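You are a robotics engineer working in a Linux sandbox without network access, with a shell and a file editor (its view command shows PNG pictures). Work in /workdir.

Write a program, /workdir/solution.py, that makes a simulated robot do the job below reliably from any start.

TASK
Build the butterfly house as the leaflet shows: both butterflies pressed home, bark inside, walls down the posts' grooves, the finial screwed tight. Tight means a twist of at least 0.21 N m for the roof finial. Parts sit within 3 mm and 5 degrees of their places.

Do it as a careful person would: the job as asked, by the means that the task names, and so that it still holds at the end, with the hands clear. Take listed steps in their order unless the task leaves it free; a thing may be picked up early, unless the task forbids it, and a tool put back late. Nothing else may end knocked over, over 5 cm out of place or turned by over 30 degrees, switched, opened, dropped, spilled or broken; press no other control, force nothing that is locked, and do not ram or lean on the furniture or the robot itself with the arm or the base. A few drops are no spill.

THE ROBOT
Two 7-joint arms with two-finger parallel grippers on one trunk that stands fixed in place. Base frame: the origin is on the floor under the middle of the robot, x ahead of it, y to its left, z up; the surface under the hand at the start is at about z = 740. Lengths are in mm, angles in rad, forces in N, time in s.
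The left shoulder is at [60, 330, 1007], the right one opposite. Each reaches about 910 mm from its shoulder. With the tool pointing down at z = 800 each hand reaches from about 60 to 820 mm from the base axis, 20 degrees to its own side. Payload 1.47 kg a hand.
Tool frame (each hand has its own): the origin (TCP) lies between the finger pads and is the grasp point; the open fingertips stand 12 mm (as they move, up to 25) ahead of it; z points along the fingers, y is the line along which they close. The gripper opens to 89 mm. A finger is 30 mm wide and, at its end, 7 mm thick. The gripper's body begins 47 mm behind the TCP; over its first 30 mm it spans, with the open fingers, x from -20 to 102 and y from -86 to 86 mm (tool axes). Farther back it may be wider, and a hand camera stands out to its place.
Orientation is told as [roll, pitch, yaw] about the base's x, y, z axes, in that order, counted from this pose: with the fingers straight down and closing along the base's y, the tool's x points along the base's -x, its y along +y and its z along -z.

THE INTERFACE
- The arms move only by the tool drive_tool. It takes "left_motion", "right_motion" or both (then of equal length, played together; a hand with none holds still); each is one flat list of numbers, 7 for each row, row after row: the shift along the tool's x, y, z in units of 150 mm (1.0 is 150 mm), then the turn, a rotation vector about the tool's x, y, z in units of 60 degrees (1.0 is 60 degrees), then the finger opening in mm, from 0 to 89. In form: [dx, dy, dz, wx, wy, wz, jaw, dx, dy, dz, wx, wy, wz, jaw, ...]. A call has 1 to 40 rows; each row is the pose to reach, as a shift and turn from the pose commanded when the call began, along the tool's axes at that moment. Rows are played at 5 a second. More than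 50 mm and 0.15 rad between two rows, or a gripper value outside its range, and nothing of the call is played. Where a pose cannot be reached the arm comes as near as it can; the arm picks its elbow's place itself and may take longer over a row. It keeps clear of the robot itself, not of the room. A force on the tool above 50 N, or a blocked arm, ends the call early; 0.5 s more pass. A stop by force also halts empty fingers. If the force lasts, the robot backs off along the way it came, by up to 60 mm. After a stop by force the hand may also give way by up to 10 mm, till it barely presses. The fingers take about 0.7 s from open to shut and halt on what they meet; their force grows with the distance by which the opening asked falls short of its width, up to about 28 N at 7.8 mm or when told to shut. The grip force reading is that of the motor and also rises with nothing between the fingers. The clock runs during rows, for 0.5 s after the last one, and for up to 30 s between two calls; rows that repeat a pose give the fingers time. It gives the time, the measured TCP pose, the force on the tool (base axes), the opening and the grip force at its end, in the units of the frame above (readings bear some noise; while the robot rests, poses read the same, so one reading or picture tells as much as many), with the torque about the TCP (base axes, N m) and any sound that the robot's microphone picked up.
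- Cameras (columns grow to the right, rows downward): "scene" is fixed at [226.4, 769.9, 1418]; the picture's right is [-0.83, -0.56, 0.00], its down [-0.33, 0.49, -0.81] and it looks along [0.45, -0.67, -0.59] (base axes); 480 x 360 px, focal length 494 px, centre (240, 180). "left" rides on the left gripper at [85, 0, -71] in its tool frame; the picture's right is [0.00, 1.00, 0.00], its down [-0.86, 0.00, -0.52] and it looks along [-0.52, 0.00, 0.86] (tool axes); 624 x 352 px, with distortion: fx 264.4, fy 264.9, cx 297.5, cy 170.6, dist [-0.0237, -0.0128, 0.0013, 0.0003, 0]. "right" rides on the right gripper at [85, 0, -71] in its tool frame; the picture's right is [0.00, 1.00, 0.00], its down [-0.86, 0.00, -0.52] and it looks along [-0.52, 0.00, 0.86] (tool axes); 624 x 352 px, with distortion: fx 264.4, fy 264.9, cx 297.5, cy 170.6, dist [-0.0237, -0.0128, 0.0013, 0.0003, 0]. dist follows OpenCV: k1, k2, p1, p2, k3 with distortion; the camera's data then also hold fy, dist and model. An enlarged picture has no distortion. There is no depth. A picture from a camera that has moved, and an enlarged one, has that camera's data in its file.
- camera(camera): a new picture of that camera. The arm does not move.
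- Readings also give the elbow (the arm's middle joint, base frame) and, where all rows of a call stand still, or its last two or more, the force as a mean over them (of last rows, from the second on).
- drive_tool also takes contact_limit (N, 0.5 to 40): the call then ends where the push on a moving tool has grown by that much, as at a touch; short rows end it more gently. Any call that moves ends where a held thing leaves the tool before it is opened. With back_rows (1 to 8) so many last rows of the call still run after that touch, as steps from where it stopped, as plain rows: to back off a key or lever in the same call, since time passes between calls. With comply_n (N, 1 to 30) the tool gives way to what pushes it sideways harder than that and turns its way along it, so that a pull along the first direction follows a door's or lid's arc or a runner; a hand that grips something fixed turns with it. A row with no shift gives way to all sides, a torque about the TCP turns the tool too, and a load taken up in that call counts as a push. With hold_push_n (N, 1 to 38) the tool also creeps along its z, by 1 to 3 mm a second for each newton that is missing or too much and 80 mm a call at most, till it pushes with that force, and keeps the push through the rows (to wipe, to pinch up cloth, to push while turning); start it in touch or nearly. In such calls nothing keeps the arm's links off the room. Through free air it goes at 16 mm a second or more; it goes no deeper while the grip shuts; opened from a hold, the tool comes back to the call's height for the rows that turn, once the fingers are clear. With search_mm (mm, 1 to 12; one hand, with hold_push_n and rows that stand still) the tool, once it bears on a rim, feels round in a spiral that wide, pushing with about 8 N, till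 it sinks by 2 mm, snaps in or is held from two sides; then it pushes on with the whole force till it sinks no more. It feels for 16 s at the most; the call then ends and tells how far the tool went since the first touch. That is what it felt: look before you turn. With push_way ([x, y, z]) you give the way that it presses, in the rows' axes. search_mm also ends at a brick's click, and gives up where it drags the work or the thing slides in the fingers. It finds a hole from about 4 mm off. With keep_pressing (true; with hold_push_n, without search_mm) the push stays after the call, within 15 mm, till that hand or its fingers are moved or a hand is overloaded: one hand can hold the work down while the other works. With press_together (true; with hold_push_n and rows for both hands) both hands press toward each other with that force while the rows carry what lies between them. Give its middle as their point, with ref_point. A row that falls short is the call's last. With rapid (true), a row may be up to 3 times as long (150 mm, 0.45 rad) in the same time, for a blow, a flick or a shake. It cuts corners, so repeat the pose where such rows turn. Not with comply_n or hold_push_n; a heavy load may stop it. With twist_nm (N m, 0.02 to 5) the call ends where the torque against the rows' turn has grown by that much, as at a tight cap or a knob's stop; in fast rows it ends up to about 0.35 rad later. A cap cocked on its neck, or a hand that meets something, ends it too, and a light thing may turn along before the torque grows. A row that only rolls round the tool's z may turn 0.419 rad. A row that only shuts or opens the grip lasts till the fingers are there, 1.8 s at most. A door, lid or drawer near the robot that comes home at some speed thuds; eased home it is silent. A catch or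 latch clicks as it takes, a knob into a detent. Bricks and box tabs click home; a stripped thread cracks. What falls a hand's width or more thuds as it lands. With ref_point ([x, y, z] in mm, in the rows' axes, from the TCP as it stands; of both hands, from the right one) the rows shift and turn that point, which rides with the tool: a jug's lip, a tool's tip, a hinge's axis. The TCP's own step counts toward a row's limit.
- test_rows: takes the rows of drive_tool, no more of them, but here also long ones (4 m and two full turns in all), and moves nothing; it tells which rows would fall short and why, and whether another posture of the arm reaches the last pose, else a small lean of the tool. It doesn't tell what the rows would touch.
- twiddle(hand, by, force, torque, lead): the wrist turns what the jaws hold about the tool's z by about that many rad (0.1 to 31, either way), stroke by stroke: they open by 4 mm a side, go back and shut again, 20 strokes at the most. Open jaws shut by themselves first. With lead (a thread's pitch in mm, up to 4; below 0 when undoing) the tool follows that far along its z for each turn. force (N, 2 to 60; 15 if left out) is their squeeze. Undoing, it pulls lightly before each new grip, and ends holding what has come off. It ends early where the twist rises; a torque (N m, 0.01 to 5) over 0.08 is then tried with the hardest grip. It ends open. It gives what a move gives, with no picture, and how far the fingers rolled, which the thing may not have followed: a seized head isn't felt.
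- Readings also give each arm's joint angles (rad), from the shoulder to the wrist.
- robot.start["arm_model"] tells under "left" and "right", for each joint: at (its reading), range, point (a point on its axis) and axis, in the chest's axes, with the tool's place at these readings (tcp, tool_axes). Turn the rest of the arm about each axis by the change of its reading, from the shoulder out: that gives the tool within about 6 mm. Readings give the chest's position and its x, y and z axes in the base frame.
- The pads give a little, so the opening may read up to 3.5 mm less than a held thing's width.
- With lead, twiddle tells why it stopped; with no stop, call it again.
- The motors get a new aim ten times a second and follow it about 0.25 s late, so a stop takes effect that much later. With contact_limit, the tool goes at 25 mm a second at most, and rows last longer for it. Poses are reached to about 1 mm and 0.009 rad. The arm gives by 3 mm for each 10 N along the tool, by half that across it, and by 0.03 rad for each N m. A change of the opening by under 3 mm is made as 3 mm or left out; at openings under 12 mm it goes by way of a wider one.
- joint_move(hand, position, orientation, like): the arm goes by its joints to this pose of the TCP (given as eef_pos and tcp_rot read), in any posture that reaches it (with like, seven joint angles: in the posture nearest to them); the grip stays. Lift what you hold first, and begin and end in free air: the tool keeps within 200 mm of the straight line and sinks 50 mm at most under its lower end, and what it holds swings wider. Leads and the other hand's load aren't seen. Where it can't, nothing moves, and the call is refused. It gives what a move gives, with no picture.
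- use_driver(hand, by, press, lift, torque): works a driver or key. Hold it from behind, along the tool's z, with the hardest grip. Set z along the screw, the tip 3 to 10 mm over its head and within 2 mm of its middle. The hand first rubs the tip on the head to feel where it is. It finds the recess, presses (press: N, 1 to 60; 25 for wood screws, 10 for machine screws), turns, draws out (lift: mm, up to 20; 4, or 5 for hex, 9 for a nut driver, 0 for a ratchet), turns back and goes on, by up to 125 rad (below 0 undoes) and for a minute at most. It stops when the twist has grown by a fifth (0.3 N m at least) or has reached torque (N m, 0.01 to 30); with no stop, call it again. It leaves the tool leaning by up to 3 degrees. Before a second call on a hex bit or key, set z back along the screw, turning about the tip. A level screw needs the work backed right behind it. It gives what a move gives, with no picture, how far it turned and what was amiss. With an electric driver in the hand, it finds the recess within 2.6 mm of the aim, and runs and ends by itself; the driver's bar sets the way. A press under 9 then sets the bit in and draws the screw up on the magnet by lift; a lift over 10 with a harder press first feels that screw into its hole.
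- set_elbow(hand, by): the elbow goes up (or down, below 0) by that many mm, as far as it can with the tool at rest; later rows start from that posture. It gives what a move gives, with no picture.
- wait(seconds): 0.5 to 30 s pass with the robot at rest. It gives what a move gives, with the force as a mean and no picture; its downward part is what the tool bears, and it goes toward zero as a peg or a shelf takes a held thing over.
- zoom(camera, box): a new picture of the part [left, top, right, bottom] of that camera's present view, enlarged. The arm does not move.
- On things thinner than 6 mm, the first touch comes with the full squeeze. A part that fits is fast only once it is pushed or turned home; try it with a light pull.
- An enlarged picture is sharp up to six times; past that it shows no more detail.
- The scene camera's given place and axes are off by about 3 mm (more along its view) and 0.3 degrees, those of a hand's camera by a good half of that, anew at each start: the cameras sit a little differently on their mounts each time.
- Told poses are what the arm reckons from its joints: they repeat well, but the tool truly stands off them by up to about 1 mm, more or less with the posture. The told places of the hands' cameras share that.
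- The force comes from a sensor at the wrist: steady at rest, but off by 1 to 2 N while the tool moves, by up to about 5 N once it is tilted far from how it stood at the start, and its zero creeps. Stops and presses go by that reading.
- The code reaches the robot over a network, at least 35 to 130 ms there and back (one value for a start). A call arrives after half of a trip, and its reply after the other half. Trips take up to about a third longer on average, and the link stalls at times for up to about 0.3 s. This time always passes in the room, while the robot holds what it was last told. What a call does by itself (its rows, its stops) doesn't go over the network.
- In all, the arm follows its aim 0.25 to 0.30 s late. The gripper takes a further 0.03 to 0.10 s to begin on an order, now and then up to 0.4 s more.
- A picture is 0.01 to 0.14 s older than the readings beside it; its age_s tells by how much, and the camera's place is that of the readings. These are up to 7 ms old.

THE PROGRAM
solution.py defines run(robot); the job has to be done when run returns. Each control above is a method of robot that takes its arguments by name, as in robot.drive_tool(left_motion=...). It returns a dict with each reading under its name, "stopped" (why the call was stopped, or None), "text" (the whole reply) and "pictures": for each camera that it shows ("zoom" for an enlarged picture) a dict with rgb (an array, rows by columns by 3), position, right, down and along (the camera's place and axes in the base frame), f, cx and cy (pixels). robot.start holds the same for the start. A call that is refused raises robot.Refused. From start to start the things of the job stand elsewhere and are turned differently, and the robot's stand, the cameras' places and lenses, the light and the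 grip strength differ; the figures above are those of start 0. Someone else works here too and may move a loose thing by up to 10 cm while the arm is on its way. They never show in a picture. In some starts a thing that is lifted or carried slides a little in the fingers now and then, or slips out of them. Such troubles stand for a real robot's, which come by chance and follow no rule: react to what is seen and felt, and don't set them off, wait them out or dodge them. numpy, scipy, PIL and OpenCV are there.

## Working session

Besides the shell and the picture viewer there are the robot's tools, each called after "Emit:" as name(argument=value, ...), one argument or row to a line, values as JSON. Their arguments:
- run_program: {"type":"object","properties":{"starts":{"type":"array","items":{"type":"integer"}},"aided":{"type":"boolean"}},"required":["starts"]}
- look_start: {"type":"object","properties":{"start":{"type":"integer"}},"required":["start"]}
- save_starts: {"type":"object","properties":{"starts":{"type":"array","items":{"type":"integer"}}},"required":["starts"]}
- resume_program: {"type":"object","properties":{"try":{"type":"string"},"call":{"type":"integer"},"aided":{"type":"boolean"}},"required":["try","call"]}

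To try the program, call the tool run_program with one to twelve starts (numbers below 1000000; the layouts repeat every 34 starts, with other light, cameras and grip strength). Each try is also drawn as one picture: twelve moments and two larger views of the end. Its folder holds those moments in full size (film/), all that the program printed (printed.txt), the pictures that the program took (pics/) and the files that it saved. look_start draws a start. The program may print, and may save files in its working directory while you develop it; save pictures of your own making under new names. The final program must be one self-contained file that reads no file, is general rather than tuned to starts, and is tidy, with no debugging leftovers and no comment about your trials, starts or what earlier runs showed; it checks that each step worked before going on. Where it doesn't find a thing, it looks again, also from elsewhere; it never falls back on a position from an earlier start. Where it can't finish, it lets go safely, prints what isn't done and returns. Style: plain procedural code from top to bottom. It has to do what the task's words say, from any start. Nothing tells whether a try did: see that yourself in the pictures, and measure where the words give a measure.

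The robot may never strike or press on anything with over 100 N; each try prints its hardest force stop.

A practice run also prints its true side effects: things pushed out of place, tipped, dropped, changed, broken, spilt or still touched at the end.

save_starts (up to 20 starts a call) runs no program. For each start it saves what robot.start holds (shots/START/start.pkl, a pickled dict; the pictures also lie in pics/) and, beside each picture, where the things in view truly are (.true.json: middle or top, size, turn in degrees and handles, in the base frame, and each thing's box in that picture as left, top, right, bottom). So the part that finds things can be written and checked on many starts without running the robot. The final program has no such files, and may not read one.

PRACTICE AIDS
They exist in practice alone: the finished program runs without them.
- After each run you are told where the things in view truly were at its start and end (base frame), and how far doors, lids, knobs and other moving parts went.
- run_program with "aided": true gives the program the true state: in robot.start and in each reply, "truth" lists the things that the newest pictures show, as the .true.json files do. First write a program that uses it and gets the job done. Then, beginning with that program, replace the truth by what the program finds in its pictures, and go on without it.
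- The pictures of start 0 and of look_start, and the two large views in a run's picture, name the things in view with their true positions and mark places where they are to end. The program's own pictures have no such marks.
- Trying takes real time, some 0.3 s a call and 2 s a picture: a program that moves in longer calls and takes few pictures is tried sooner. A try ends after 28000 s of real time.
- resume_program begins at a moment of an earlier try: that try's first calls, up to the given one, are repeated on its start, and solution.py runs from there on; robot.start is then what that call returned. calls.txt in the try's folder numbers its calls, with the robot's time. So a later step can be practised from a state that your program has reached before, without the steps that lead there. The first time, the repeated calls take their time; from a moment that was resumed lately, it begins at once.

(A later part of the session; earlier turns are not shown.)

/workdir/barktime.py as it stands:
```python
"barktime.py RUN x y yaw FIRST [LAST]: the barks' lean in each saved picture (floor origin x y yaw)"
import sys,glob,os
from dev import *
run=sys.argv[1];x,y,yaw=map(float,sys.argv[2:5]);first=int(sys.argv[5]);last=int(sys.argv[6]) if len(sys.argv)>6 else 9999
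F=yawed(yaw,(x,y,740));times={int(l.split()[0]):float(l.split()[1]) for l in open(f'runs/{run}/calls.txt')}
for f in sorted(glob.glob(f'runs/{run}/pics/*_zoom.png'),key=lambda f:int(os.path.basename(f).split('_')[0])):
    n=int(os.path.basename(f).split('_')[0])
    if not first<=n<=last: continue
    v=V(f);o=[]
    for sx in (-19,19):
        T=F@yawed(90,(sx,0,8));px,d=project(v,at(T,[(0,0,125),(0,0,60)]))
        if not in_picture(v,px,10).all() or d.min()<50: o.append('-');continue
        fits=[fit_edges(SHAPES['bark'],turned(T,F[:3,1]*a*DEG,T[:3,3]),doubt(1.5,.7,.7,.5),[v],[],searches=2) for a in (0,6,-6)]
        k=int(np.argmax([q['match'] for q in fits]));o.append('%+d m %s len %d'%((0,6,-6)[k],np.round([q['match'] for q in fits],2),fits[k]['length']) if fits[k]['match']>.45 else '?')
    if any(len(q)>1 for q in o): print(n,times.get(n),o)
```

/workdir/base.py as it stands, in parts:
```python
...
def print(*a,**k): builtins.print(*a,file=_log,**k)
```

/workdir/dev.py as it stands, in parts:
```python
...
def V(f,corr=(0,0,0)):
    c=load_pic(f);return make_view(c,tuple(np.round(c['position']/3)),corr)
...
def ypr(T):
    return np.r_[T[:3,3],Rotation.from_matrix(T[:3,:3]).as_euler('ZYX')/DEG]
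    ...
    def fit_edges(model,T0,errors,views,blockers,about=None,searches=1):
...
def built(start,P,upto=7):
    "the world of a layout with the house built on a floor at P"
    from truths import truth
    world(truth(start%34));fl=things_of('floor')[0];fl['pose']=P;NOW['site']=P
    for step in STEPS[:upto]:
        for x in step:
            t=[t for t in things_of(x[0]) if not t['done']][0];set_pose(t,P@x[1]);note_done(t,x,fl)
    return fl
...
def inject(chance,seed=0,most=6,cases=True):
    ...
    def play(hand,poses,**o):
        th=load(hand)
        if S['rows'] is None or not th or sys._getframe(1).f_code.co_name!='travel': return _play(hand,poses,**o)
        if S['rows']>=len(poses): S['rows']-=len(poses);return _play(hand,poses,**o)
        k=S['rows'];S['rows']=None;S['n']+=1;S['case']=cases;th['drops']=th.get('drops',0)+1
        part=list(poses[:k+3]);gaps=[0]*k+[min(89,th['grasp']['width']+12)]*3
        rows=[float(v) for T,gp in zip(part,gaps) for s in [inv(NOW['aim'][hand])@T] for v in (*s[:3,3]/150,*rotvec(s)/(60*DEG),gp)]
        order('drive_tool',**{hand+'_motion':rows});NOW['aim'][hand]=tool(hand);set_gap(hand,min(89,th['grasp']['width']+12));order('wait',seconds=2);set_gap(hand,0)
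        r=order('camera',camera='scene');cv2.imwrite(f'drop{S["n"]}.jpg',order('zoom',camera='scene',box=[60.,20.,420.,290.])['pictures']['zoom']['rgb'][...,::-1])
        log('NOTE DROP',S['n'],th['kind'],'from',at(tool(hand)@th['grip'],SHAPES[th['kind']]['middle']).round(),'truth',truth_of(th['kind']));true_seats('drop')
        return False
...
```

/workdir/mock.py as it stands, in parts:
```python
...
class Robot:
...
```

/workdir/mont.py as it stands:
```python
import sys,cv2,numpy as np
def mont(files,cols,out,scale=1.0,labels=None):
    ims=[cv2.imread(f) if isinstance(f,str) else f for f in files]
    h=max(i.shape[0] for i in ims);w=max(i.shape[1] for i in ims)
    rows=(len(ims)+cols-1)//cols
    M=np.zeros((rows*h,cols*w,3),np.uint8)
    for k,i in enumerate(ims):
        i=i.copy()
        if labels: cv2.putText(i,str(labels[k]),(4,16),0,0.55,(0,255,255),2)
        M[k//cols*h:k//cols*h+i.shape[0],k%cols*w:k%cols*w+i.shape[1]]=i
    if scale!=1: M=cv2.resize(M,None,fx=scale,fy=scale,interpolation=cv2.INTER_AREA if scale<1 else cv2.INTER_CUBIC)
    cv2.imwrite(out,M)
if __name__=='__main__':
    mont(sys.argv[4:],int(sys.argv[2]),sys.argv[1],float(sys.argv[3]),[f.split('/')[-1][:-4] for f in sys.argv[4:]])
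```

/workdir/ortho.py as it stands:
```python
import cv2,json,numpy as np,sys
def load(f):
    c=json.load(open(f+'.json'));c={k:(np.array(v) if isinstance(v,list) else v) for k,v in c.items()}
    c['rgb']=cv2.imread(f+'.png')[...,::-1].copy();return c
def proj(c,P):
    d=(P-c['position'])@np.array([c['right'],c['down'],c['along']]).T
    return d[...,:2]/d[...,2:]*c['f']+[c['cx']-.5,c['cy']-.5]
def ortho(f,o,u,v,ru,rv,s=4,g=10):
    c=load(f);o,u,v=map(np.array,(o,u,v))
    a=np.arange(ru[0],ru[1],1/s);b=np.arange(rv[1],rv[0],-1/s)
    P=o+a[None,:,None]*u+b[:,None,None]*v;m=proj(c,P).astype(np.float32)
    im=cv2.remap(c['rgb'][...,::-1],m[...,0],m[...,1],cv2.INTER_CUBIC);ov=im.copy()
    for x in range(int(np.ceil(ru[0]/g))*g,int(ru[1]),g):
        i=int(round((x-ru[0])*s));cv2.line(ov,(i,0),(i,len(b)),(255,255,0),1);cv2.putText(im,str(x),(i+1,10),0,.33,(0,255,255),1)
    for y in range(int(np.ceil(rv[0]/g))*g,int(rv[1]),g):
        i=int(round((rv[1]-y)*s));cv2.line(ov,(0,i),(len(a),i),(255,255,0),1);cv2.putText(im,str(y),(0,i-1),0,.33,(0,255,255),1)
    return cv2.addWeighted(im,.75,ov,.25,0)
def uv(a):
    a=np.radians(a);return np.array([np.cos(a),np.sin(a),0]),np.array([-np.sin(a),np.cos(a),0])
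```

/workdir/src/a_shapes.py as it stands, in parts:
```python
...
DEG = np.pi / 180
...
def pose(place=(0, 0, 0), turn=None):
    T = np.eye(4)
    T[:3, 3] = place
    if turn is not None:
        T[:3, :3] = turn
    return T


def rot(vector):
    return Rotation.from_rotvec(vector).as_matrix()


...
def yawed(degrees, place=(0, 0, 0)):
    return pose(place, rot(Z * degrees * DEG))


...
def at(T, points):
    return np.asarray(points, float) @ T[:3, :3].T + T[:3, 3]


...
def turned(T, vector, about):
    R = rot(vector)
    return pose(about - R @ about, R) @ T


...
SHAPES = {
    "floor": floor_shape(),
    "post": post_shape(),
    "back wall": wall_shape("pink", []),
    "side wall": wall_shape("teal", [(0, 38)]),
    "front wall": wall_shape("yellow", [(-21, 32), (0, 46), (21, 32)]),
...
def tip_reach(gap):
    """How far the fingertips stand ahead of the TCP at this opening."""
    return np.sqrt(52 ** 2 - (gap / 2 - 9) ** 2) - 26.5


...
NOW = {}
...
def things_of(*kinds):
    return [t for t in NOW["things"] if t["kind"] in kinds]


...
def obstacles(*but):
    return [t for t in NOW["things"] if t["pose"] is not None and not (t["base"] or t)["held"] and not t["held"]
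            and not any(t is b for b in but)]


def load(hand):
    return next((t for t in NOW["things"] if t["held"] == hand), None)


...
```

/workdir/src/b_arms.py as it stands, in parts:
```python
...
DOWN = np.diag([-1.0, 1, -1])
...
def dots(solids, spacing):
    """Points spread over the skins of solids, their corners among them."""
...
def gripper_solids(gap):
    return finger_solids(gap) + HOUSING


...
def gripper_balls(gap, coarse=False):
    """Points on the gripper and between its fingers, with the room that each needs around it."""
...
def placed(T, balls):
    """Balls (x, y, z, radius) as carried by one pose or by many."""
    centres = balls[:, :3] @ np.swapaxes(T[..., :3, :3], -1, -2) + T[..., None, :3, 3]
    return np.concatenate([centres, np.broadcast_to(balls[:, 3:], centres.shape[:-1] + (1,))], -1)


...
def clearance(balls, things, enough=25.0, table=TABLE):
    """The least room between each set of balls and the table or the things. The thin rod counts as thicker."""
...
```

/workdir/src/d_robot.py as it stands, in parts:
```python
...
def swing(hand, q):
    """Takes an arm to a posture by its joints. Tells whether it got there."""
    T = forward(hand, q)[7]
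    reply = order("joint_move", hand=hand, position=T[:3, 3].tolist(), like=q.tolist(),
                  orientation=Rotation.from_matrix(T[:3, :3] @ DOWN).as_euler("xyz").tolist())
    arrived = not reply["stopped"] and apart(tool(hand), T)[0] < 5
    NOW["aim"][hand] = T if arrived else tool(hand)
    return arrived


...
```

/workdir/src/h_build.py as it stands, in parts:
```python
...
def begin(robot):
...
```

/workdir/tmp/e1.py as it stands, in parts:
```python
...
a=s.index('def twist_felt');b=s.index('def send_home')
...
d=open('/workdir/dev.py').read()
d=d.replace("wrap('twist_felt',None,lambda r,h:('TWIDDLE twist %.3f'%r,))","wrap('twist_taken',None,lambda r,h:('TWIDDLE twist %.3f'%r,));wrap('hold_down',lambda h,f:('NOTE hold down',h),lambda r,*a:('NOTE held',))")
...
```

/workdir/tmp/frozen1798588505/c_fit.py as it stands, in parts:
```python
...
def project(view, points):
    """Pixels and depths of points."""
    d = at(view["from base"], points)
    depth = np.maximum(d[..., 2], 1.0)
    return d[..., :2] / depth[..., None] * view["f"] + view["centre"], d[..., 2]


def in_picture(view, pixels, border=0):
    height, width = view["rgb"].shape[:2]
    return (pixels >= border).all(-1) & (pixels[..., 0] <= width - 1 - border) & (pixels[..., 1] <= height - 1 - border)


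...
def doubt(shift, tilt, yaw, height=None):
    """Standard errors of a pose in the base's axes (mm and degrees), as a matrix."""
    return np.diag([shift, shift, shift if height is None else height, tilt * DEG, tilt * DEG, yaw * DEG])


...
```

```bash
cd /workdir; sed -i 's/v=V(f);/v=V(f[:-4]);/' barktime.py; OMP_NUM_THREADS=1 python barktime.py 028_start36 560 -78 89 560 | awk 'NR%2==0' | head -70
```

```text
648 776.2 ['-6 m [0.42 0.44 0.47] len 963', '-6 m [0.35 0.32 0.46] len 813']
656 797.0 ['+0 m [0.49 0.42 0.32] len 987', '?']
673 811.3 ['-6 m [0.6  0.56 0.65] len 552', '?']
697 844.1 ['+0 m [0.71 0.55 0.6 ] len 540', '?']
703 852.7 ['+0 m [0.71 0.54 0.6 ] len 537', '?']
709 859.8 ['+0 m [0.76 0.38 0.43] len 921', '+0 m [0.45 0.36 0.41] len 897']
716 870.0 ['-', '-6 m [0.56 0.43 0.69] len 795']
731 885.3 ['-', '+0 m [0.77 0.42 0.4 ] len 1666']
733 885.5 ['-', '+0 m [0.84 0.4  0.38] len 1011']
753 923.7 ['+6 m [0.47 0.66 0.52] len 537', '-6 m [0.67 0.62 0.69] len 564']
759 938.3 ['-6 m [0.42 0.41 0.47] len 549', '-6 m [0.74 0.66 0.76] len 570']
764 940.0 ['+0 m [0.74 0.45 0.37] len 1092', '+0 m [0.88 0.44 0.31] len 1146']
770 944.1 ['+0 m [0.79 0.38 0.34] len 840', '-']
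773 949.1 ['-', '+0 m [0.65 0.56 0.56] len 1350']
784 959.0 ['+0 m [0.7  0.37 0.36] len 1035', '+0 m [0.88 0.49 0.32] len 1083']
806 988.4 ['+0 m [0.79 0.66 0.72] len 546', '+0 m [0.57 0.44 0.46] len 525']
815 992.7 ['+0 m [0.87 0.46 0.42] len 1038', '+0 m [0.8  0.49 0.41] len 1200']
833 1012.0 ['+0 m [0.86 0.44 0.4 ] len 999', '+0 m [0.77 0.44 0.45] len 1140']
839 1019.8 ['+0 m [0.63 0.45 0.53] len 555', '+0 m [0.46 0.24 0.36] len 522']
856 1041.1 ['+0 m [0.64 0.47 0.59] len 558', '?']
862 1044.8 ['+0 m [0.9  0.44 0.3 ] len 1134', '+0 m [0.75 0.42 0.38] len 1110']
866 1048.8 ['-', '+0 m [0.77 0.48 0.38] len 840']
869 1049.6 ['+0 m [0.77 0.41 0.63] len 1368', '-']
884 1065.2 ['+0 m [0.9  0.39 0.46] len 1068', '+0 m [0.69 0.44 0.39] len 1050']
890 1076.1 ['+0 m [0.56 0.48 0.54] len 555', '+0 m [0.49 0.26 0.4 ] len 528']
911 1120.0 ['+0 m [0.62 0.47 0.5 ] len 561', '+0 m [0.49 0.24 0.41] len 525']
916 1127.1 ['+0 m [0.93 0.42 0.33] len 1083', '+0 m [0.77 0.42 0.46] len 1035']
920 1130.3 ['-', '+0 m [0.81 0.36 0.48] len 849']
923 1135.9 ['+0 m [0.77 0.42 0.55] len 1383', '-']
937 1145.5 ['+0 m [0.93 0.41 0.34] len 1017', '+0 m [0.74 0.41 0.33] len 999']
945 1150.6 ['+6 m [0.43 0.48 0.46] len 531', '-6 m [0.69 0.61 0.7 ] len 564']
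969 1172.3 ['+6 m [0.44 0.5  0.48] len 525', '-6 m [0.71 0.61 0.73] len 564']
975 1184.1 ['+6 m [0.44 0.5  0.48] len 528', '+0 m [0.79 0.62 0.76] len 549']
980 1187.9 ['-6 m [0.37 0.24 0.86] len 1035', '-']
984 1198.1 ['-', '-6 m [0.44 0.3  0.74] len 357']
989 1201.8 ['-', '-6 m [0.49 0.42 0.76] len 267']
1003 1224.5 ['+6 m [0.46 0.5  0.5 ] len 543', '-6 m [0.57 0.52 0.67] len 582']
1012 1231.8 ['-6 m [0.28 0.36 0.48] len 537', '-6 m [0.43 0.31 0.8 ] len 534']
1018 1243.6 ['?', '-6 m [0.39 0.43 0.82] len 570']
1061 1287.8 ['-6 m [0.38 0.37 0.91] len 783', '-6 m [0.48 0.32 0.89] len 693']
1078 1313.1 ['-', '-6 m [0.49 0.42 0.94] len 720']
1112 1359.7 ['-6 m [0.48 0.4  0.9 ] len 540', '-6 m [0.55 0.52 0.92] len 498']
1141 1402.7 ['?', '-6 m [0.46 0.36 0.48] len 567']
1164 1428.9 ['+0 m [0.45 0.45 0.42] len 531', '-6 m [0.37 0.35 0.47] len 570']
1186 1460.5 ['-6 m [0.26 0.4  0.5 ] len 318', '-']
1225 1514.6 ['-6 m [0.27 0.3  0.5 ] len 1161', '?']
1231 1522.3 ['+0 m [0.46 0.46 0.45] len 543', '?']
1273 1583.7 ['-6 m [0.55 0.5  0.6 ] len 552', '?']
1295 1659.3 ['-6 m [0.5  0.46 0.54] len 618', '?']
```

```bash
cd /workdir; sed -n 935,992p runs/028_start36/calls.txt | tr '\n' ';' | sed 's/drive_tool/d/g; s/joint_move/J/g; s/ s / /g'; echo; OMP_NUM_THREADS=1 python barktime.py 028_start36 560 -78 89 937 1000
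```

```text
935 1145.0 zoom;936 1145.2 zoom;937 1145.5 zoom;938 1145.6 zoom;939 1145.8 zoom;940 1145.8 zoom;941 1146.1 zoom;942 1146.2 zoom;943 1146.4 zoom;944 1148.5 J;945 1150.6 d;946 1151.5 d;947 1152.5 wait;948 1152.6 zoom;949 1155.9 d;950 1156.8 d;951 1157.8 wait;952 1157.9 zoom;953 1159.5 d;954 1160.8 J;955 1161.9 wait;956 1162.2 zoom;957 1162.3 zoom;958 1162.4 zoom;959 1163.0 zoom;960 1165.8 d;961 1166.9 wait;962 1167.0 zoom;963 1167.0 zoom;964 1167.1 zoom;965 1167.7 zoom;966 1169.2 d;967 1170.3 wait;968 1171.2 d;969 1172.3 wait;970 1173.2 d;971 1174.2 wait;972 1176.7 d;973 1181.5 d;974 1183.0 d;975 1184.1 wait;976 1185.2 d;977 1186.6 d;978 1187.7 wait;979 1187.8 zoom;980 1187.9 zoom;981 1191.8 J;982 1194.5 J;983 1195.3 d;984 1198.1 J;985 1199.2 wait;986 1199.3 zoom;987 1199.4 zoom;988 1199.5 zoom;989 1201.8 d;990 1202.9 wait;991 1206.0 d;992 1207.6 d;
937 1145.5 ['+0 m [0.93 0.41 0.35] len 1017', '+0 m [0.74 0.4  0.35] len 999']
938 1145.6 ['+0 m [0.6  0.47 0.51] len 558', '+0 m [0.48 0.25 0.42] len 528']
945 1150.6 ['+6 m [0.44 0.48 0.46] len 534', '-6 m [0.68 0.61 0.7 ] len 564']
948 1152.6 ['+6 m [0.44 0.49 0.47] len 531', '-6 m [0.7  0.63 0.73] len 567']
969 1172.3 ['+6 m [0.44 0.5  0.48] len 525', '+0 m [0.76 0.61 0.73] len 552']
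972 1176.7 ['+6 m [0.45 0.55 0.49] len 534', '-6 m [0.74 0.64 0.77] len 567']
975 1184.1 ['+6 m [0.44 0.5  0.48] len 528', '-6 m [0.73 0.62 0.76] len 564']
979 1187.8 ['-6 m [0.46 0.29 0.84] len 615', '-6 m [0.45 0.35 0.74] len 618']
980 1187.9 ['-6 m [0.37 0.25 0.86] len 1035', '-']
981 1191.8 ['-6 m [0.39 0.29 0.84] len 684', '-6 m [0.44 0.35 0.74] len 681']
984 1198.1 ['-', '-6 m [0.44 0.3  0.74] len 357']
988 1199.5 ['-6 m [0.67 0.56 0.77] len 384', '-6 m [0.67 0.59 0.7 ] len 372']
989 1201.8 ['-', '-6 m [0.49 0.42 0.76] len 267']
990 1202.9 ['-6 m [0.48 0.35 0.82] len 498', '-6 m [0.37 0.35 0.75] len 495']
```

```bash
cd /workdir; ls runs/028_start36/pics | grep -E "^(9[0-9][0-9])_.*png" | tr '\n' ' '; python - <<'E'
import cv2,numpy as np
ims=[cv2.resize(cv2.imread(f'runs/028_start36/pics/{n}_zoom.png'),(624,350)) for n in (911,920,923,948,975,979)]
for im,n in zip(ims,(911,920,923,948,975,979)): cv2.putText(im,str(n),(5,20),0,.7,(0,0,255),2)
cv2.imwrite('tmp/a.png',np.vstack([np.hstack(ims[i:i+2]) for i in range(0,6,2)]))
E
```

```text
907_zoom.png 911_zoom.png 914_zoom.png 915_zoom.png 916_zoom.png 917_zoom.png 920_zoom.png 921_zoom.png 922_zoom.png 923_zoom.png 935_zoom.png 936_zoom.png 937_zoom.png 938_zoom.png 945_zoom.png 948_zoom.png 954_zoom.png 955_zoom.png 956_zoom.png 969_zoom.png 972_zoom.png 975_zoom.png 979_zoom.png 980_zoom.png 981_zoom.png 982_zoom.png 983_zoom.png 984_zoom.png 988_zoom.png 989_zoom.png 990_zoom.png 991_zoom.png 992_zoom.png 993_zoom.png 994_zoom.png 995_zoom.png 996_zoom.png 997_zoom.png 998_zoom.png 
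```

View /workdir/tmp/a.png

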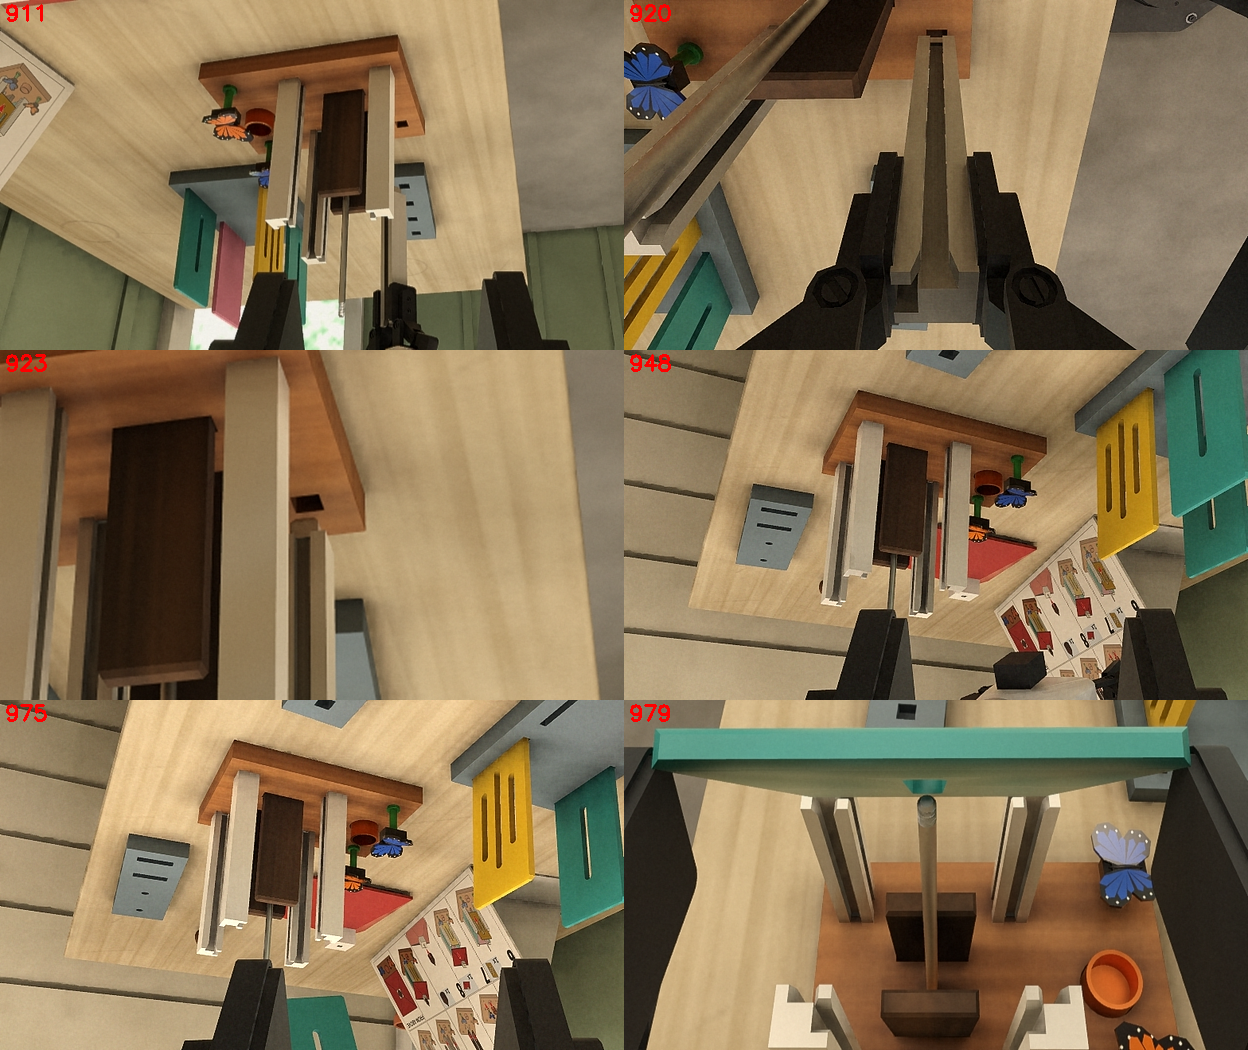

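```bash
cd /workdir; cat > picmap.py <<'E'
import glob,os
def picmap(run):
    calls=[l.split() for l in open(f'/workdir/runs/{run}/calls.txt')];z=[(int(c[0]),float(c[1])) for c in calls if c[3]=='zoom']
    p=sorted(int(os.path.basename(f).split('_')[0]) for f in glob.glob(f'/workdir/runs/{run}/pics/*_zoom.png'))
    return calls,z,p
E
python - <<'E'
from picmap import *
import json,numpy as np
calls,z,p=picmap('028_start36');print(len(z),len(p))
m=dict(zip(p,z))
for n in p:
    if 945<=n<=1004: print(n,m[n],np.round(json.load(open(f'runs/028_start36/pics/{n}_zoom.json'))['position']))
a=m[969][0];print(' '.join(f'{c[0]}:{c[1]}{c[3][0]}' for c in calls[a-12:a+24]))
E
```

```text
428 428
945 (891, 1076.2) [ 373.  589. 1137.]
948 (894, 1082.9) [ 372.  589. 1137.]
954 (900, 1095.1) [605. 208. 999.]
955 (901, 1095.2) [605. 208. 999.]
956 (902, 1095.3) [605. 208. 999.]
969 (914, 1123.6) [ 373.  588. 1138.]
972 (917, 1127.2) [ 373.  589. 1138.]
975 (920, 1130.3) [ 373.  589. 1138.]
979 (924, 1136.0) [ 562. -176. 1184.]
980 (925, 1136.1) [ 562. -176. 1184.]
981 (926, 1136.2) [ 562. -176. 1184.]
982 (927, 1136.8) [ 373.  588. 1138.]
983 (928, 1138.8) [ 373.  588. 1138.]
984 (929, 1138.9) [ 562. -176. 1184.]
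988 (933, 1144.8) [ 616.  230. 1252.]
989 (934, 1144.9) [ 562. -176. 1184.]
990 (935, 1145.0) [ 562. -176. 1184.]
991 (936, 1145.2) [ 616.  230. 1252.]
992 (937, 1145.5) [ 562. -176. 1184.]
993 (938, 1145.6) [ 562. -176. 1184.]
994 (939, 1145.8) [ 616.  230. 1252.]
995 (940, 1145.8) [ 616.  230. 1252.]
996 (941, 1146.1) [ 562. -176. 1184.]
997 (942, 1146.2) [ 562. -176. 1184.]
998 (943, 1146.4) [ 616.  230. 1252.]
1003 (948, 1152.6) [ 395.  597. 1138.]
903:1096.6d 904:1097.7w 905:1100.8d 906:1102.4d 907:1103.8d 908:1112.2d 909:1114.2d 910:1116.9d 911:1120.0d 912:1122.4d 913:1123.5w 914:1123.6z 915:1126.0d 916:1127.1w 917:1127.2z 918:1129.1d 919:1130.2w 920:1130.3z 921:1132.0d 922:1134.8j 923:1135.9w 924:1136.0z 925:1136.1z 926:1136.2z 927:1136.8z 928:1138.8z 929:1138.9z 930:1141.5d 931:1143.6j 932:1144.7w 933:1144.8z 934:1144.9z 935:1145.0z 936:1145.2z 937:1145.5z 938:1145.6z
```

```bash
cd /workdir; python - <<'E'
from picmap import *
import json,numpy as np,itertools
calls,z,p=picmap('028_start41');print(len(z),len(p));print(set(tuple(c[3:]) for c in calls))
a=len(calls)-150
s=[]
for k,g in itertools.groupby(calls[a:],lambda c:c[3]):
    g=list(g);s.append(f'{g[0][0]}:{g[0][1]}{k[0]}'+(f'x{len(g)}' if len(g)>1 else ''))
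print(' '.join(s))
m=dict(zip(p,z));last=None
for n in p[-75:]:
    e=np.round(json.load(open(f'runs/028_start41/pics/{n}_zoom.json'))['position'],-1).tolist()
    if e!=last: print(n,m[n],e,end='; ')
    last=e
E
```

```text
858 858
{('joint_move',), ('drive_tool',), ('zoom',), ('wait',)}
1499:1569.5zx24 1523:1578.3j 1524:1579.7d 1525:1583.5jx3 1528:1592.5dx5 1533:1603.5j 1534:1605.8d 1535:1607.8jx3 1538:1612.1w 1539:1612.2zx29 1568:1621.6j 1569:1623.0d 1570:1626.2j 1571:1627.7d 1572:1629.7jx2 1574:1633.5w 1575:1633.6zx29 1604:1642.9j 1605:1644.3d 1606:1647.5jx2 1608:1651.0d 1609:1651.9jx4 1613:1659.2w 1614:1659.3zx31 1645:1668.0j 1646:1669.5d 1647:1673.0jx2
1619 (1553, 1614.2) [620.0, 230.0, 1250.0]; 1631 (1565, 1615.9) [620.0, -230.0, 1250.0]; 1632 (1566, 1616.1) [620.0, 230.0, 1250.0]; 1644 (1576, 1633.7) [620.0, -230.0, 1250.0]; 1645 (1577, 1633.8) [620.0, 230.0, 1250.0]; 1655 (1587, 1635.2) [620.0, -230.0, 1250.0]; 1656 (1588, 1635.4) [620.0, 230.0, 1250.0]; 1669 (1601, 1637.2) [620.0, -230.0, 1250.0]; 1670 (1602, 1637.3) [620.0, 230.0, 1250.0]; 1684 (1615, 1659.4) [620.0, -230.0, 1250.0]; 1685 (1616, 1659.5) [620.0, 230.0, 1250.0]; 1695 (1626, 1661.0) [620.0, -230.0, 1250.0]; 1696 (1627, 1661.1) [620.0, 230.0, 1250.0]; 1707 (1638, 1662.6) [620.0, -230.0, 1250.0]; 1709 (1640, 1662.8) [620.0, 230.0, 1250.0]; 1711 (1642, 1663.1) [620.0, -230.0, 1250.0]; 1712 (1643, 1663.3) [620.0, 230.0, 1250.0]; 
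```

```bash
cd /workdir; cat > barktime.py <<'E'
"barktime.py RUN x y yaw FIRST [LAST]: floor pose and the barks' lean in the saved pictures, tracked backwards from the end"
import sys,glob,os
from dev import *
from picmap import picmap
run=sys.argv[1];x,y,yaw=map(float,sys.argv[2:5]);first=int(sys.argv[5]);last=int(sys.argv[6]) if len(sys.argv)>6 else 9999
F=yawed(yaw,(x,y,740));calls,z,p=picmap(run);m=dict(zip(p,z));seen=None
for n in p:
    if not first<=n<=last: continue
    v=V(f'runs/{run}/pics/{n:03d}_zoom');o=[]
    for sx in (-19,19):
        T=F@yawed(90,(sx,0,8));px,d=project(v,at(T,[(0,0,125),(0,0,60)]))
        if not in_picture(v,px,10).all() or d.min()<50: o.append('-');continue
        q=[fit_edges(SHAPES['bark'],turned(T,F[:3,1]*a*DEG,T[:3,3]),doubt(1.5,.7,.7,.5),[v],[],searches=2)['match'] for a in (0,6,-6)]
        k=int(np.argmax(q));o.append('%+d'%(0,6,-6)[k] if q[k]>.6 and q[k]>sorted(q)[1]+.15 else '?')
    if any(len(q)>1 for q in o): print(f'{n}@{m[n][1]:.0f}:',*o,end=' | ')
E
OMP_NUM_THREADS=1 python barktime.py 028_start35 609 25 94 600
```

```text
1083@1368: +0 -6 | 1085@1368: +0 -6 | 1088@1372: +0 -6 | 1089@1373: ? -6 | 1090@1373: +0 -6 | 1099@1374: - -6 | 1100@1375: +0 - | 1103@1376: +0 -6 | 1130@1416: +0 -6 | 1136@1421: +0 -6 | 1152@1437: +0 -6 | 1276@1616: +0 -6 | 1284@1624: +0 ? | 1322@1667: +0 ? | 1323@1667: ? -6 | 1324@1667: +0 -6 | 1336@1670: +0 ? | 1338@1670: +0 -6 | 1342@1671: +0 - | 1349@1673: +0 - | 1350@1673: +0 ? | 1368@1695: ? -6 | 1379@1708: ? -6 | 1438@1784: - -6 | 1440@1784: +0 -6 | 1444@1788: - -6 | 1446@1789: +0 -6 | 1463@1809: - -6 | 1465@1809: +0 -6 | 1498@1858: +0 - | 1504@1863: +0 - | 1519@1884: +0 - | 1546@1914: +0 -6 | 1552@1919: +0 -6 | 1566@1938: - -6 | 1603@1980: +0 -6 | 1609@1985: +0 -6 | 
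```

View /workdir/runs/028_start35/film.png

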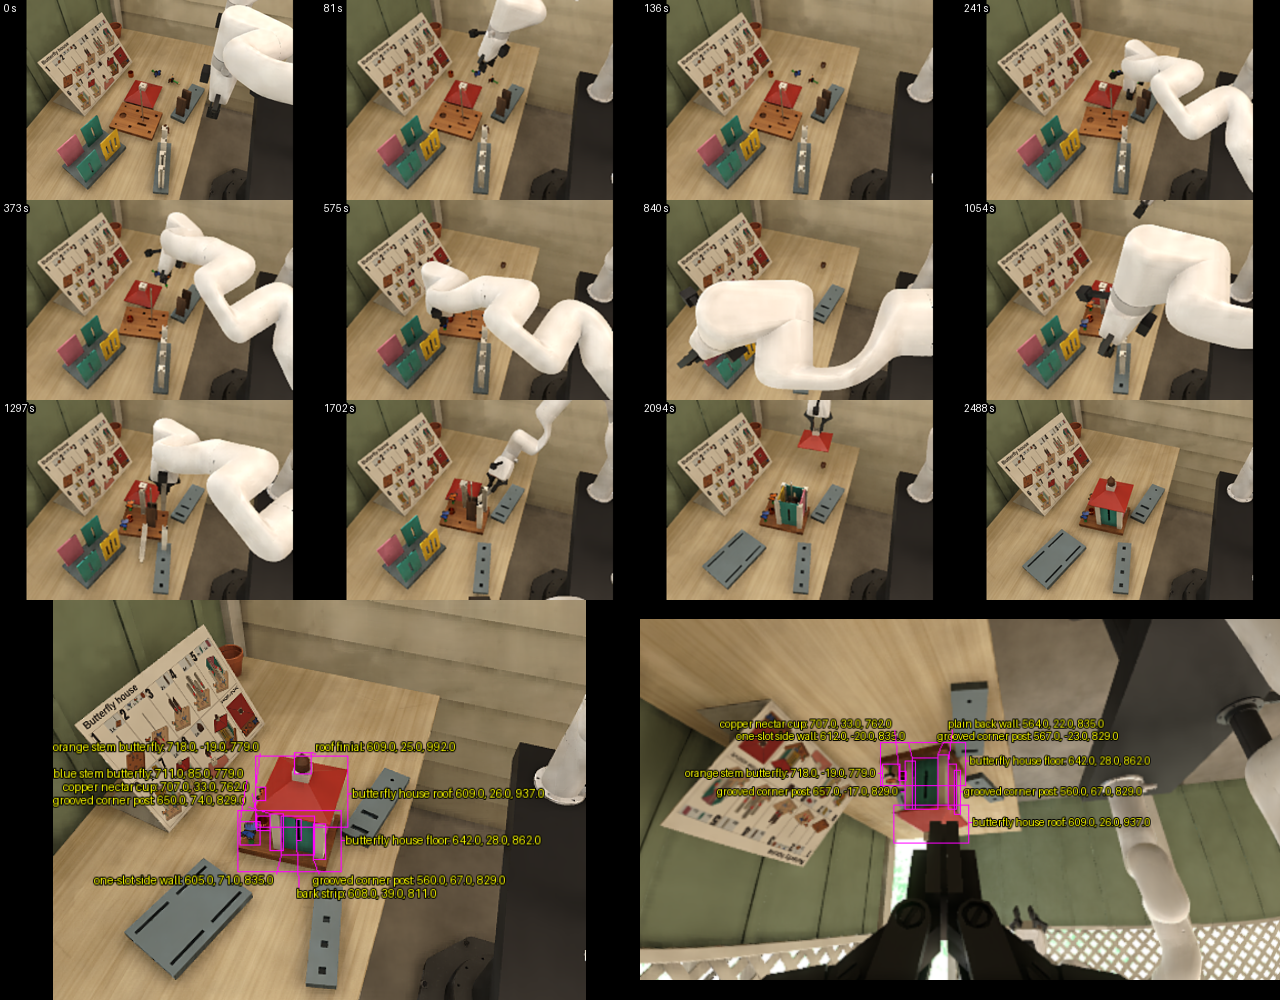

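```bash
cd /workdir; cat > t30.py <<'E'
import time
from dev import *
import mock
begin(mock.Robot(0))
fl=built(0,yawed(90,(540,30,740)),5);F=fl['pose']
for t in NOW['things']:
    if t['base'] is not fl and t is not fl and t['kind']!='leaflet': t['pose']=None
b=things_of('bark')[1];home=b['pose'].copy();print(ypr(b['seat']))
others=obstacles(b)
for tilt in (6,-5.3):
    T=turned(home,F[:3,1]*tilt*DEG,at(home,6*Z));by=at(home,125*Z)-at(T,125*Z);print('tilt',tilt,(by@F[:3,:3]).round(1))
    res=[];t0=time.time()
    for gap,side,along in itertools.product((89,70,0),(1,),(-26,-20,-12,0,12,20,26)):
        keys=list(itertools.product(range(0,360,30),range(0,360,45),(0,8,16)));keys=[k for k in keys if k[2] or not k[1]]
        Us=np.array([pose(at(T,(along,0,125)),rot(F[:3,:3]@(rot(Z*h*DEG)@Y)*l*DEG)@F[:3,:3]@rot(Z*yaw*DEG)@DOWN)@pose((0,-side*(gap/2+3.3*(gap>0)),-tip_reach(gap))) for yaw,h,l in keys])
        room=np.full(len(Us),9.)
        for d in (0*Z,by,by/2,20*Z,40*Z,60*Z,by+20*Z,by+40*Z,by+60*Z):
            ok=room>-3;V_=Us[ok].copy();V_[:,:3,3]+=d
            if ok.any(): room[ok]=np.minimum(room[ok],clearance(placed(V_,gripper_balls(gap)),others,9.))
        res+=[(round(r,1),gap,along,*k) for r,k in zip(room,keys) if r>-3]
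    res.sort(reverse=True);print(len(res),time.time()-t0);print(res[:25])
E
OMP_NUM_THREADS=1 python t30.py 2>&1 | sed 's/np.float64//g'
```

```text
[19.  0.  8. 90.  0.  0.]
tilt 6 [-12.4  -0.    0.7]
17 0.847602367401123
[((-1.3), 89, 26, 90, 0, 0), ((-1.3), 89, -26, 90, 0, 0), ((-2.0), 89, 20, 90, 0, 8), ((-2.0), 89, -20, 90, 0, 8), ((-2.0), 70, 20, 90, 0, 8), ((-2.0), 70, -20, 90, 0, 8), ((-2.1), 89, 20, 90, 90, 8), ((-2.1), 89, -20, 90, 270, 8), ((-2.4), 70, 20, 90, 90, 8), ((-2.4), 70, -20, 90, 270, 8), ((-2.6), 70, 20, 90, 0, 16), ((-2.6), 70, -20, 90, 0, 16), ((-2.8), 89, 20, 60, 90, 8), ((-2.8), 89, -20, 120, 270, 8), ((-2.9), 89, -12, 90, 270, 16), ((-2.9), 70, 12, 90, 90, 16), ((-2.9), 70, -12, 90, 270, 16)]
tilt -5.3 [11.   0.   0.5]
22 0.8193116188049316
[((-0.8), 89, 26, 210, 90, 8), ((-0.8), 89, -26, 330, 270, 8), ((-0.8), 70, 26, 210, 90, 8), ((-0.8), 70, -26, 330, 270, 8), ((-1.4), 89, 26, 90, 0, 16), ((-1.4), 89, -26, 90, 0, 16), ((-1.4), 70, 26, 90, 0, 16), ((-1.4), 70, -26, 90, 0, 16), ((-1.6), 89, 20, 210, 90, 16), ((-1.6), 89, -20, 330, 270, 16), ((-1.6), 70, 20, 210, 90, 16), ((-1.6), 70, -20, 330, 270, 16), ((-2.1), 89, 26, 150, 45, 16), ((-2.2), 89, -26, 30, 315, 16), ((-2.4), 70, 26, 60, 45, 8), ((-2.5), 89, 26, 210, 45, 8), ((-2.5), 89, -26, 330, 315, 8), ((-2.5), 70, 26, 210, 45, 8), ((-2.5), 70, -26, 330, 315, 8), ((-2.6), 70, -26, 120, 315, 8), ((-2.9), 89, 26, 90, 0, 8), ((-2.9), 89, -26, 90, 0, 8)]
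```

```bash
cd /workdir; cat > t30.py <<'E'
import time
from dev import *
import mock
begin(mock.Robot(0))
fl=built(0,yawed(90,(540,30,740)),5);F=fl['pose']
for t in NOW['things']:
    if t['base'] is not fl and t is not fl and t['kind']!='leaflet': t['pose']=None
b=things_of('bark')[1];home=b['pose'].copy()
others=obstacles(b,fl)
for tilt in (6,-5.3):
    T=turned(home,F[:3,1]*tilt*DEG,at(home,6*Z));by=at(home,125*Z)-at(T,125*Z);by=by*.8;print('tilt',tilt,(by@F[:3,:3]).round(1))
    res=[];t0=time.time()
    for gap,along in itertools.product((89,),(-26,-22,-16,-8,0)):
        P=dots(gripper_solids(gap),4);P=np.c_[P,0*P[:,0]]
        keys=list(itertools.product(range(0,360,15),range(0,360,45),(0,6,12)));keys=[k for k in keys if k[2] or not k[1]]
        Us=np.array([pose(at(T,(along,0,125)),rot(F[:3,:3]@(rot(Z*h*DEG)@Y)*l*DEG)@F[:3,:3]@rot(Z*yaw*DEG)@DOWN)@pose((0,-(gap/2+3.3*(gap>0)),-tip_reach(gap))) for yaw,h,l in keys])
        room=np.full((len(Us),2),9.)
        for d in (0*Z,by,by/2,20*Z,40*Z,60*Z,by+20*Z,by+40*Z,by+60*Z):
            ok=room.min(1)>1;V_=Us[ok].copy();V_[:,:3,3]+=d
            if ok.any(): B=placed(V_,P);room[ok]=np.minimum(room[ok],np.c_[clearance(B,others,9.),clearance(B,[fl],9.)+6])
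        res+=[(round(float(r.min()),1),round(float(r[0]),1),round(float(r[1]),1),along,*k) for r,k in zip(room,keys) if r.min()>1]
    res.sort(reverse=True);print(len(res),time.time()-t0);print(res[:30])
E
OMP_NUM_THREADS=1 python t30.py 2>&1 | sed 's/np.float64//g'
```

```text
tilt 6 [-10.   -0.    0.5]
27 2.8268966674804688
[(3.9, 3.9, 5.2, -16, 75, 225, 12), (3.6, 3.6, 3.9, -22, 75, 180, 6), (3.2, 3.2, 4.8, -8, 105, 270, 12), (3.2, 3.2, 4.1, -16, 105, 0, 0), (3.2, 3.2, 4.0, -16, 75, 270, 6), (3.2, 3.2, 3.4, -8, 75, 270, 12), (3.0, 3.0, 5.0, -16, 90, 0, 6), (3.0, 3.0, 5.0, -16, 90, 0, 0), (2.7, 7.0, 2.7, -8, 90, 270, 6), (2.7, 3.2, 2.7, 0, 105, 270, 12), (2.7, 3.2, 2.7, 0, 75, 90, 12), (2.6, 2.6, 6.0, -8, 90, 270, 12), (2.5, 3.2, 2.5, -8, 105, 270, 6), (2.4, 3.5, 2.4, -16, 75, 225, 6), (2.3, 3.2, 2.3, -8, 105, 0, 0), (2.3, 2.3, 4.3, -16, 90, 225, 12), (2.3, 2.3, 4.0, -16, 90, 225, 6), (2.2, 2.2, 9.0, -16, 75, 270, 12), (2.1, 3.2, 2.1, -22, 75, 0, 0), (2.1, 2.1, 7.3, -8, 90, 315, 12), (1.7, 4.7, 1.7, -8, 90, 315, 6), (1.6, 3.1, 1.6, -16, 90, 180, 6), (1.5, 3.5, 1.5, -16, 105, 180, 6), (1.4, 1.4, 8.3, -22, 75, 225, 6), (1.4, 1.4, 2.7, -16, 105, 225, 6), (1.2, 6.2, 1.2, 0, 90, 90, 12), (1.1, 3.2, 1.1, 0, 75, 90, 6)]
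tilt -5.3 [8.8 0.  0.4]
100 3.320308208465576
[(4.7, 5.1, 4.7, -16, 345, 270, 12), (4.5, 4.5, 5.1, -22, 330, 270, 6), (4.4, 4.4, 4.7, -16, 75, 315, 12), (4.4, 4.4, 4.6, -26, 330, 0, 0), (4.1, 4.1, 4.2, -22, 345, 270, 6), (4.0, 4.0, 5.5, -16, 0, 315, 12), (4.0, 4.0, 5.0, -22, 90, 0, 12), (4.0, 4.0, 4.1, -26, 0, 45, 12), (4.0, 4.0, 4.0, -22, 90, 0, 6), (3.9, 6.4, 3.9, -22, 330, 225, 6), (3.9, 3.9, 8.1, -22, 0, 315, 12), (3.8, 5.7, 3.8, -26, 0, 0, 6), (3.8, 4.0, 3.8, -22, 90, 0, 0), (3.8, 3.8, 4.1, -16, 345, 315, 12), (3.7, 3.7, 4.5, -22, 105, 0, 6), (3.7, 3.7, 3.7, -26, 345, 45, 6), (3.5, 4.0, 3.5, -26, 345, 0, 0), (3.4, 4.0, 3.4, -22, 315, 225, 6), (3.1, 5.7, 3.1, -22, 0, 0, 6), (3.1, 3.1, 6.6, -22, 345, 270, 12), (3.1, 3.1, 5.4, -26, 345, 270, 6), (3.1, 3.1, 4.4, -16, 60, 270, 12), (3.0, 5.4, 3.0, -16, 330, 270, 12), (3.0, 5.1, 3.0, -22, 345, 0, 6), (3.0, 3.0, 6.0, -22, 345, 315, 6), (3.0, 3.0, 5.8, -22, 315, 270, 6), (3.0, 3.0, 3.8, -22, 330, 0, 6), (2.8, 3.7, 2.8, -22, 75, 0, 6), (2.8, 2.8, 6.5, -26, 330, 225, 6), (2.8, 2.8, 4.6, -22, 105, 0, 12)]
```

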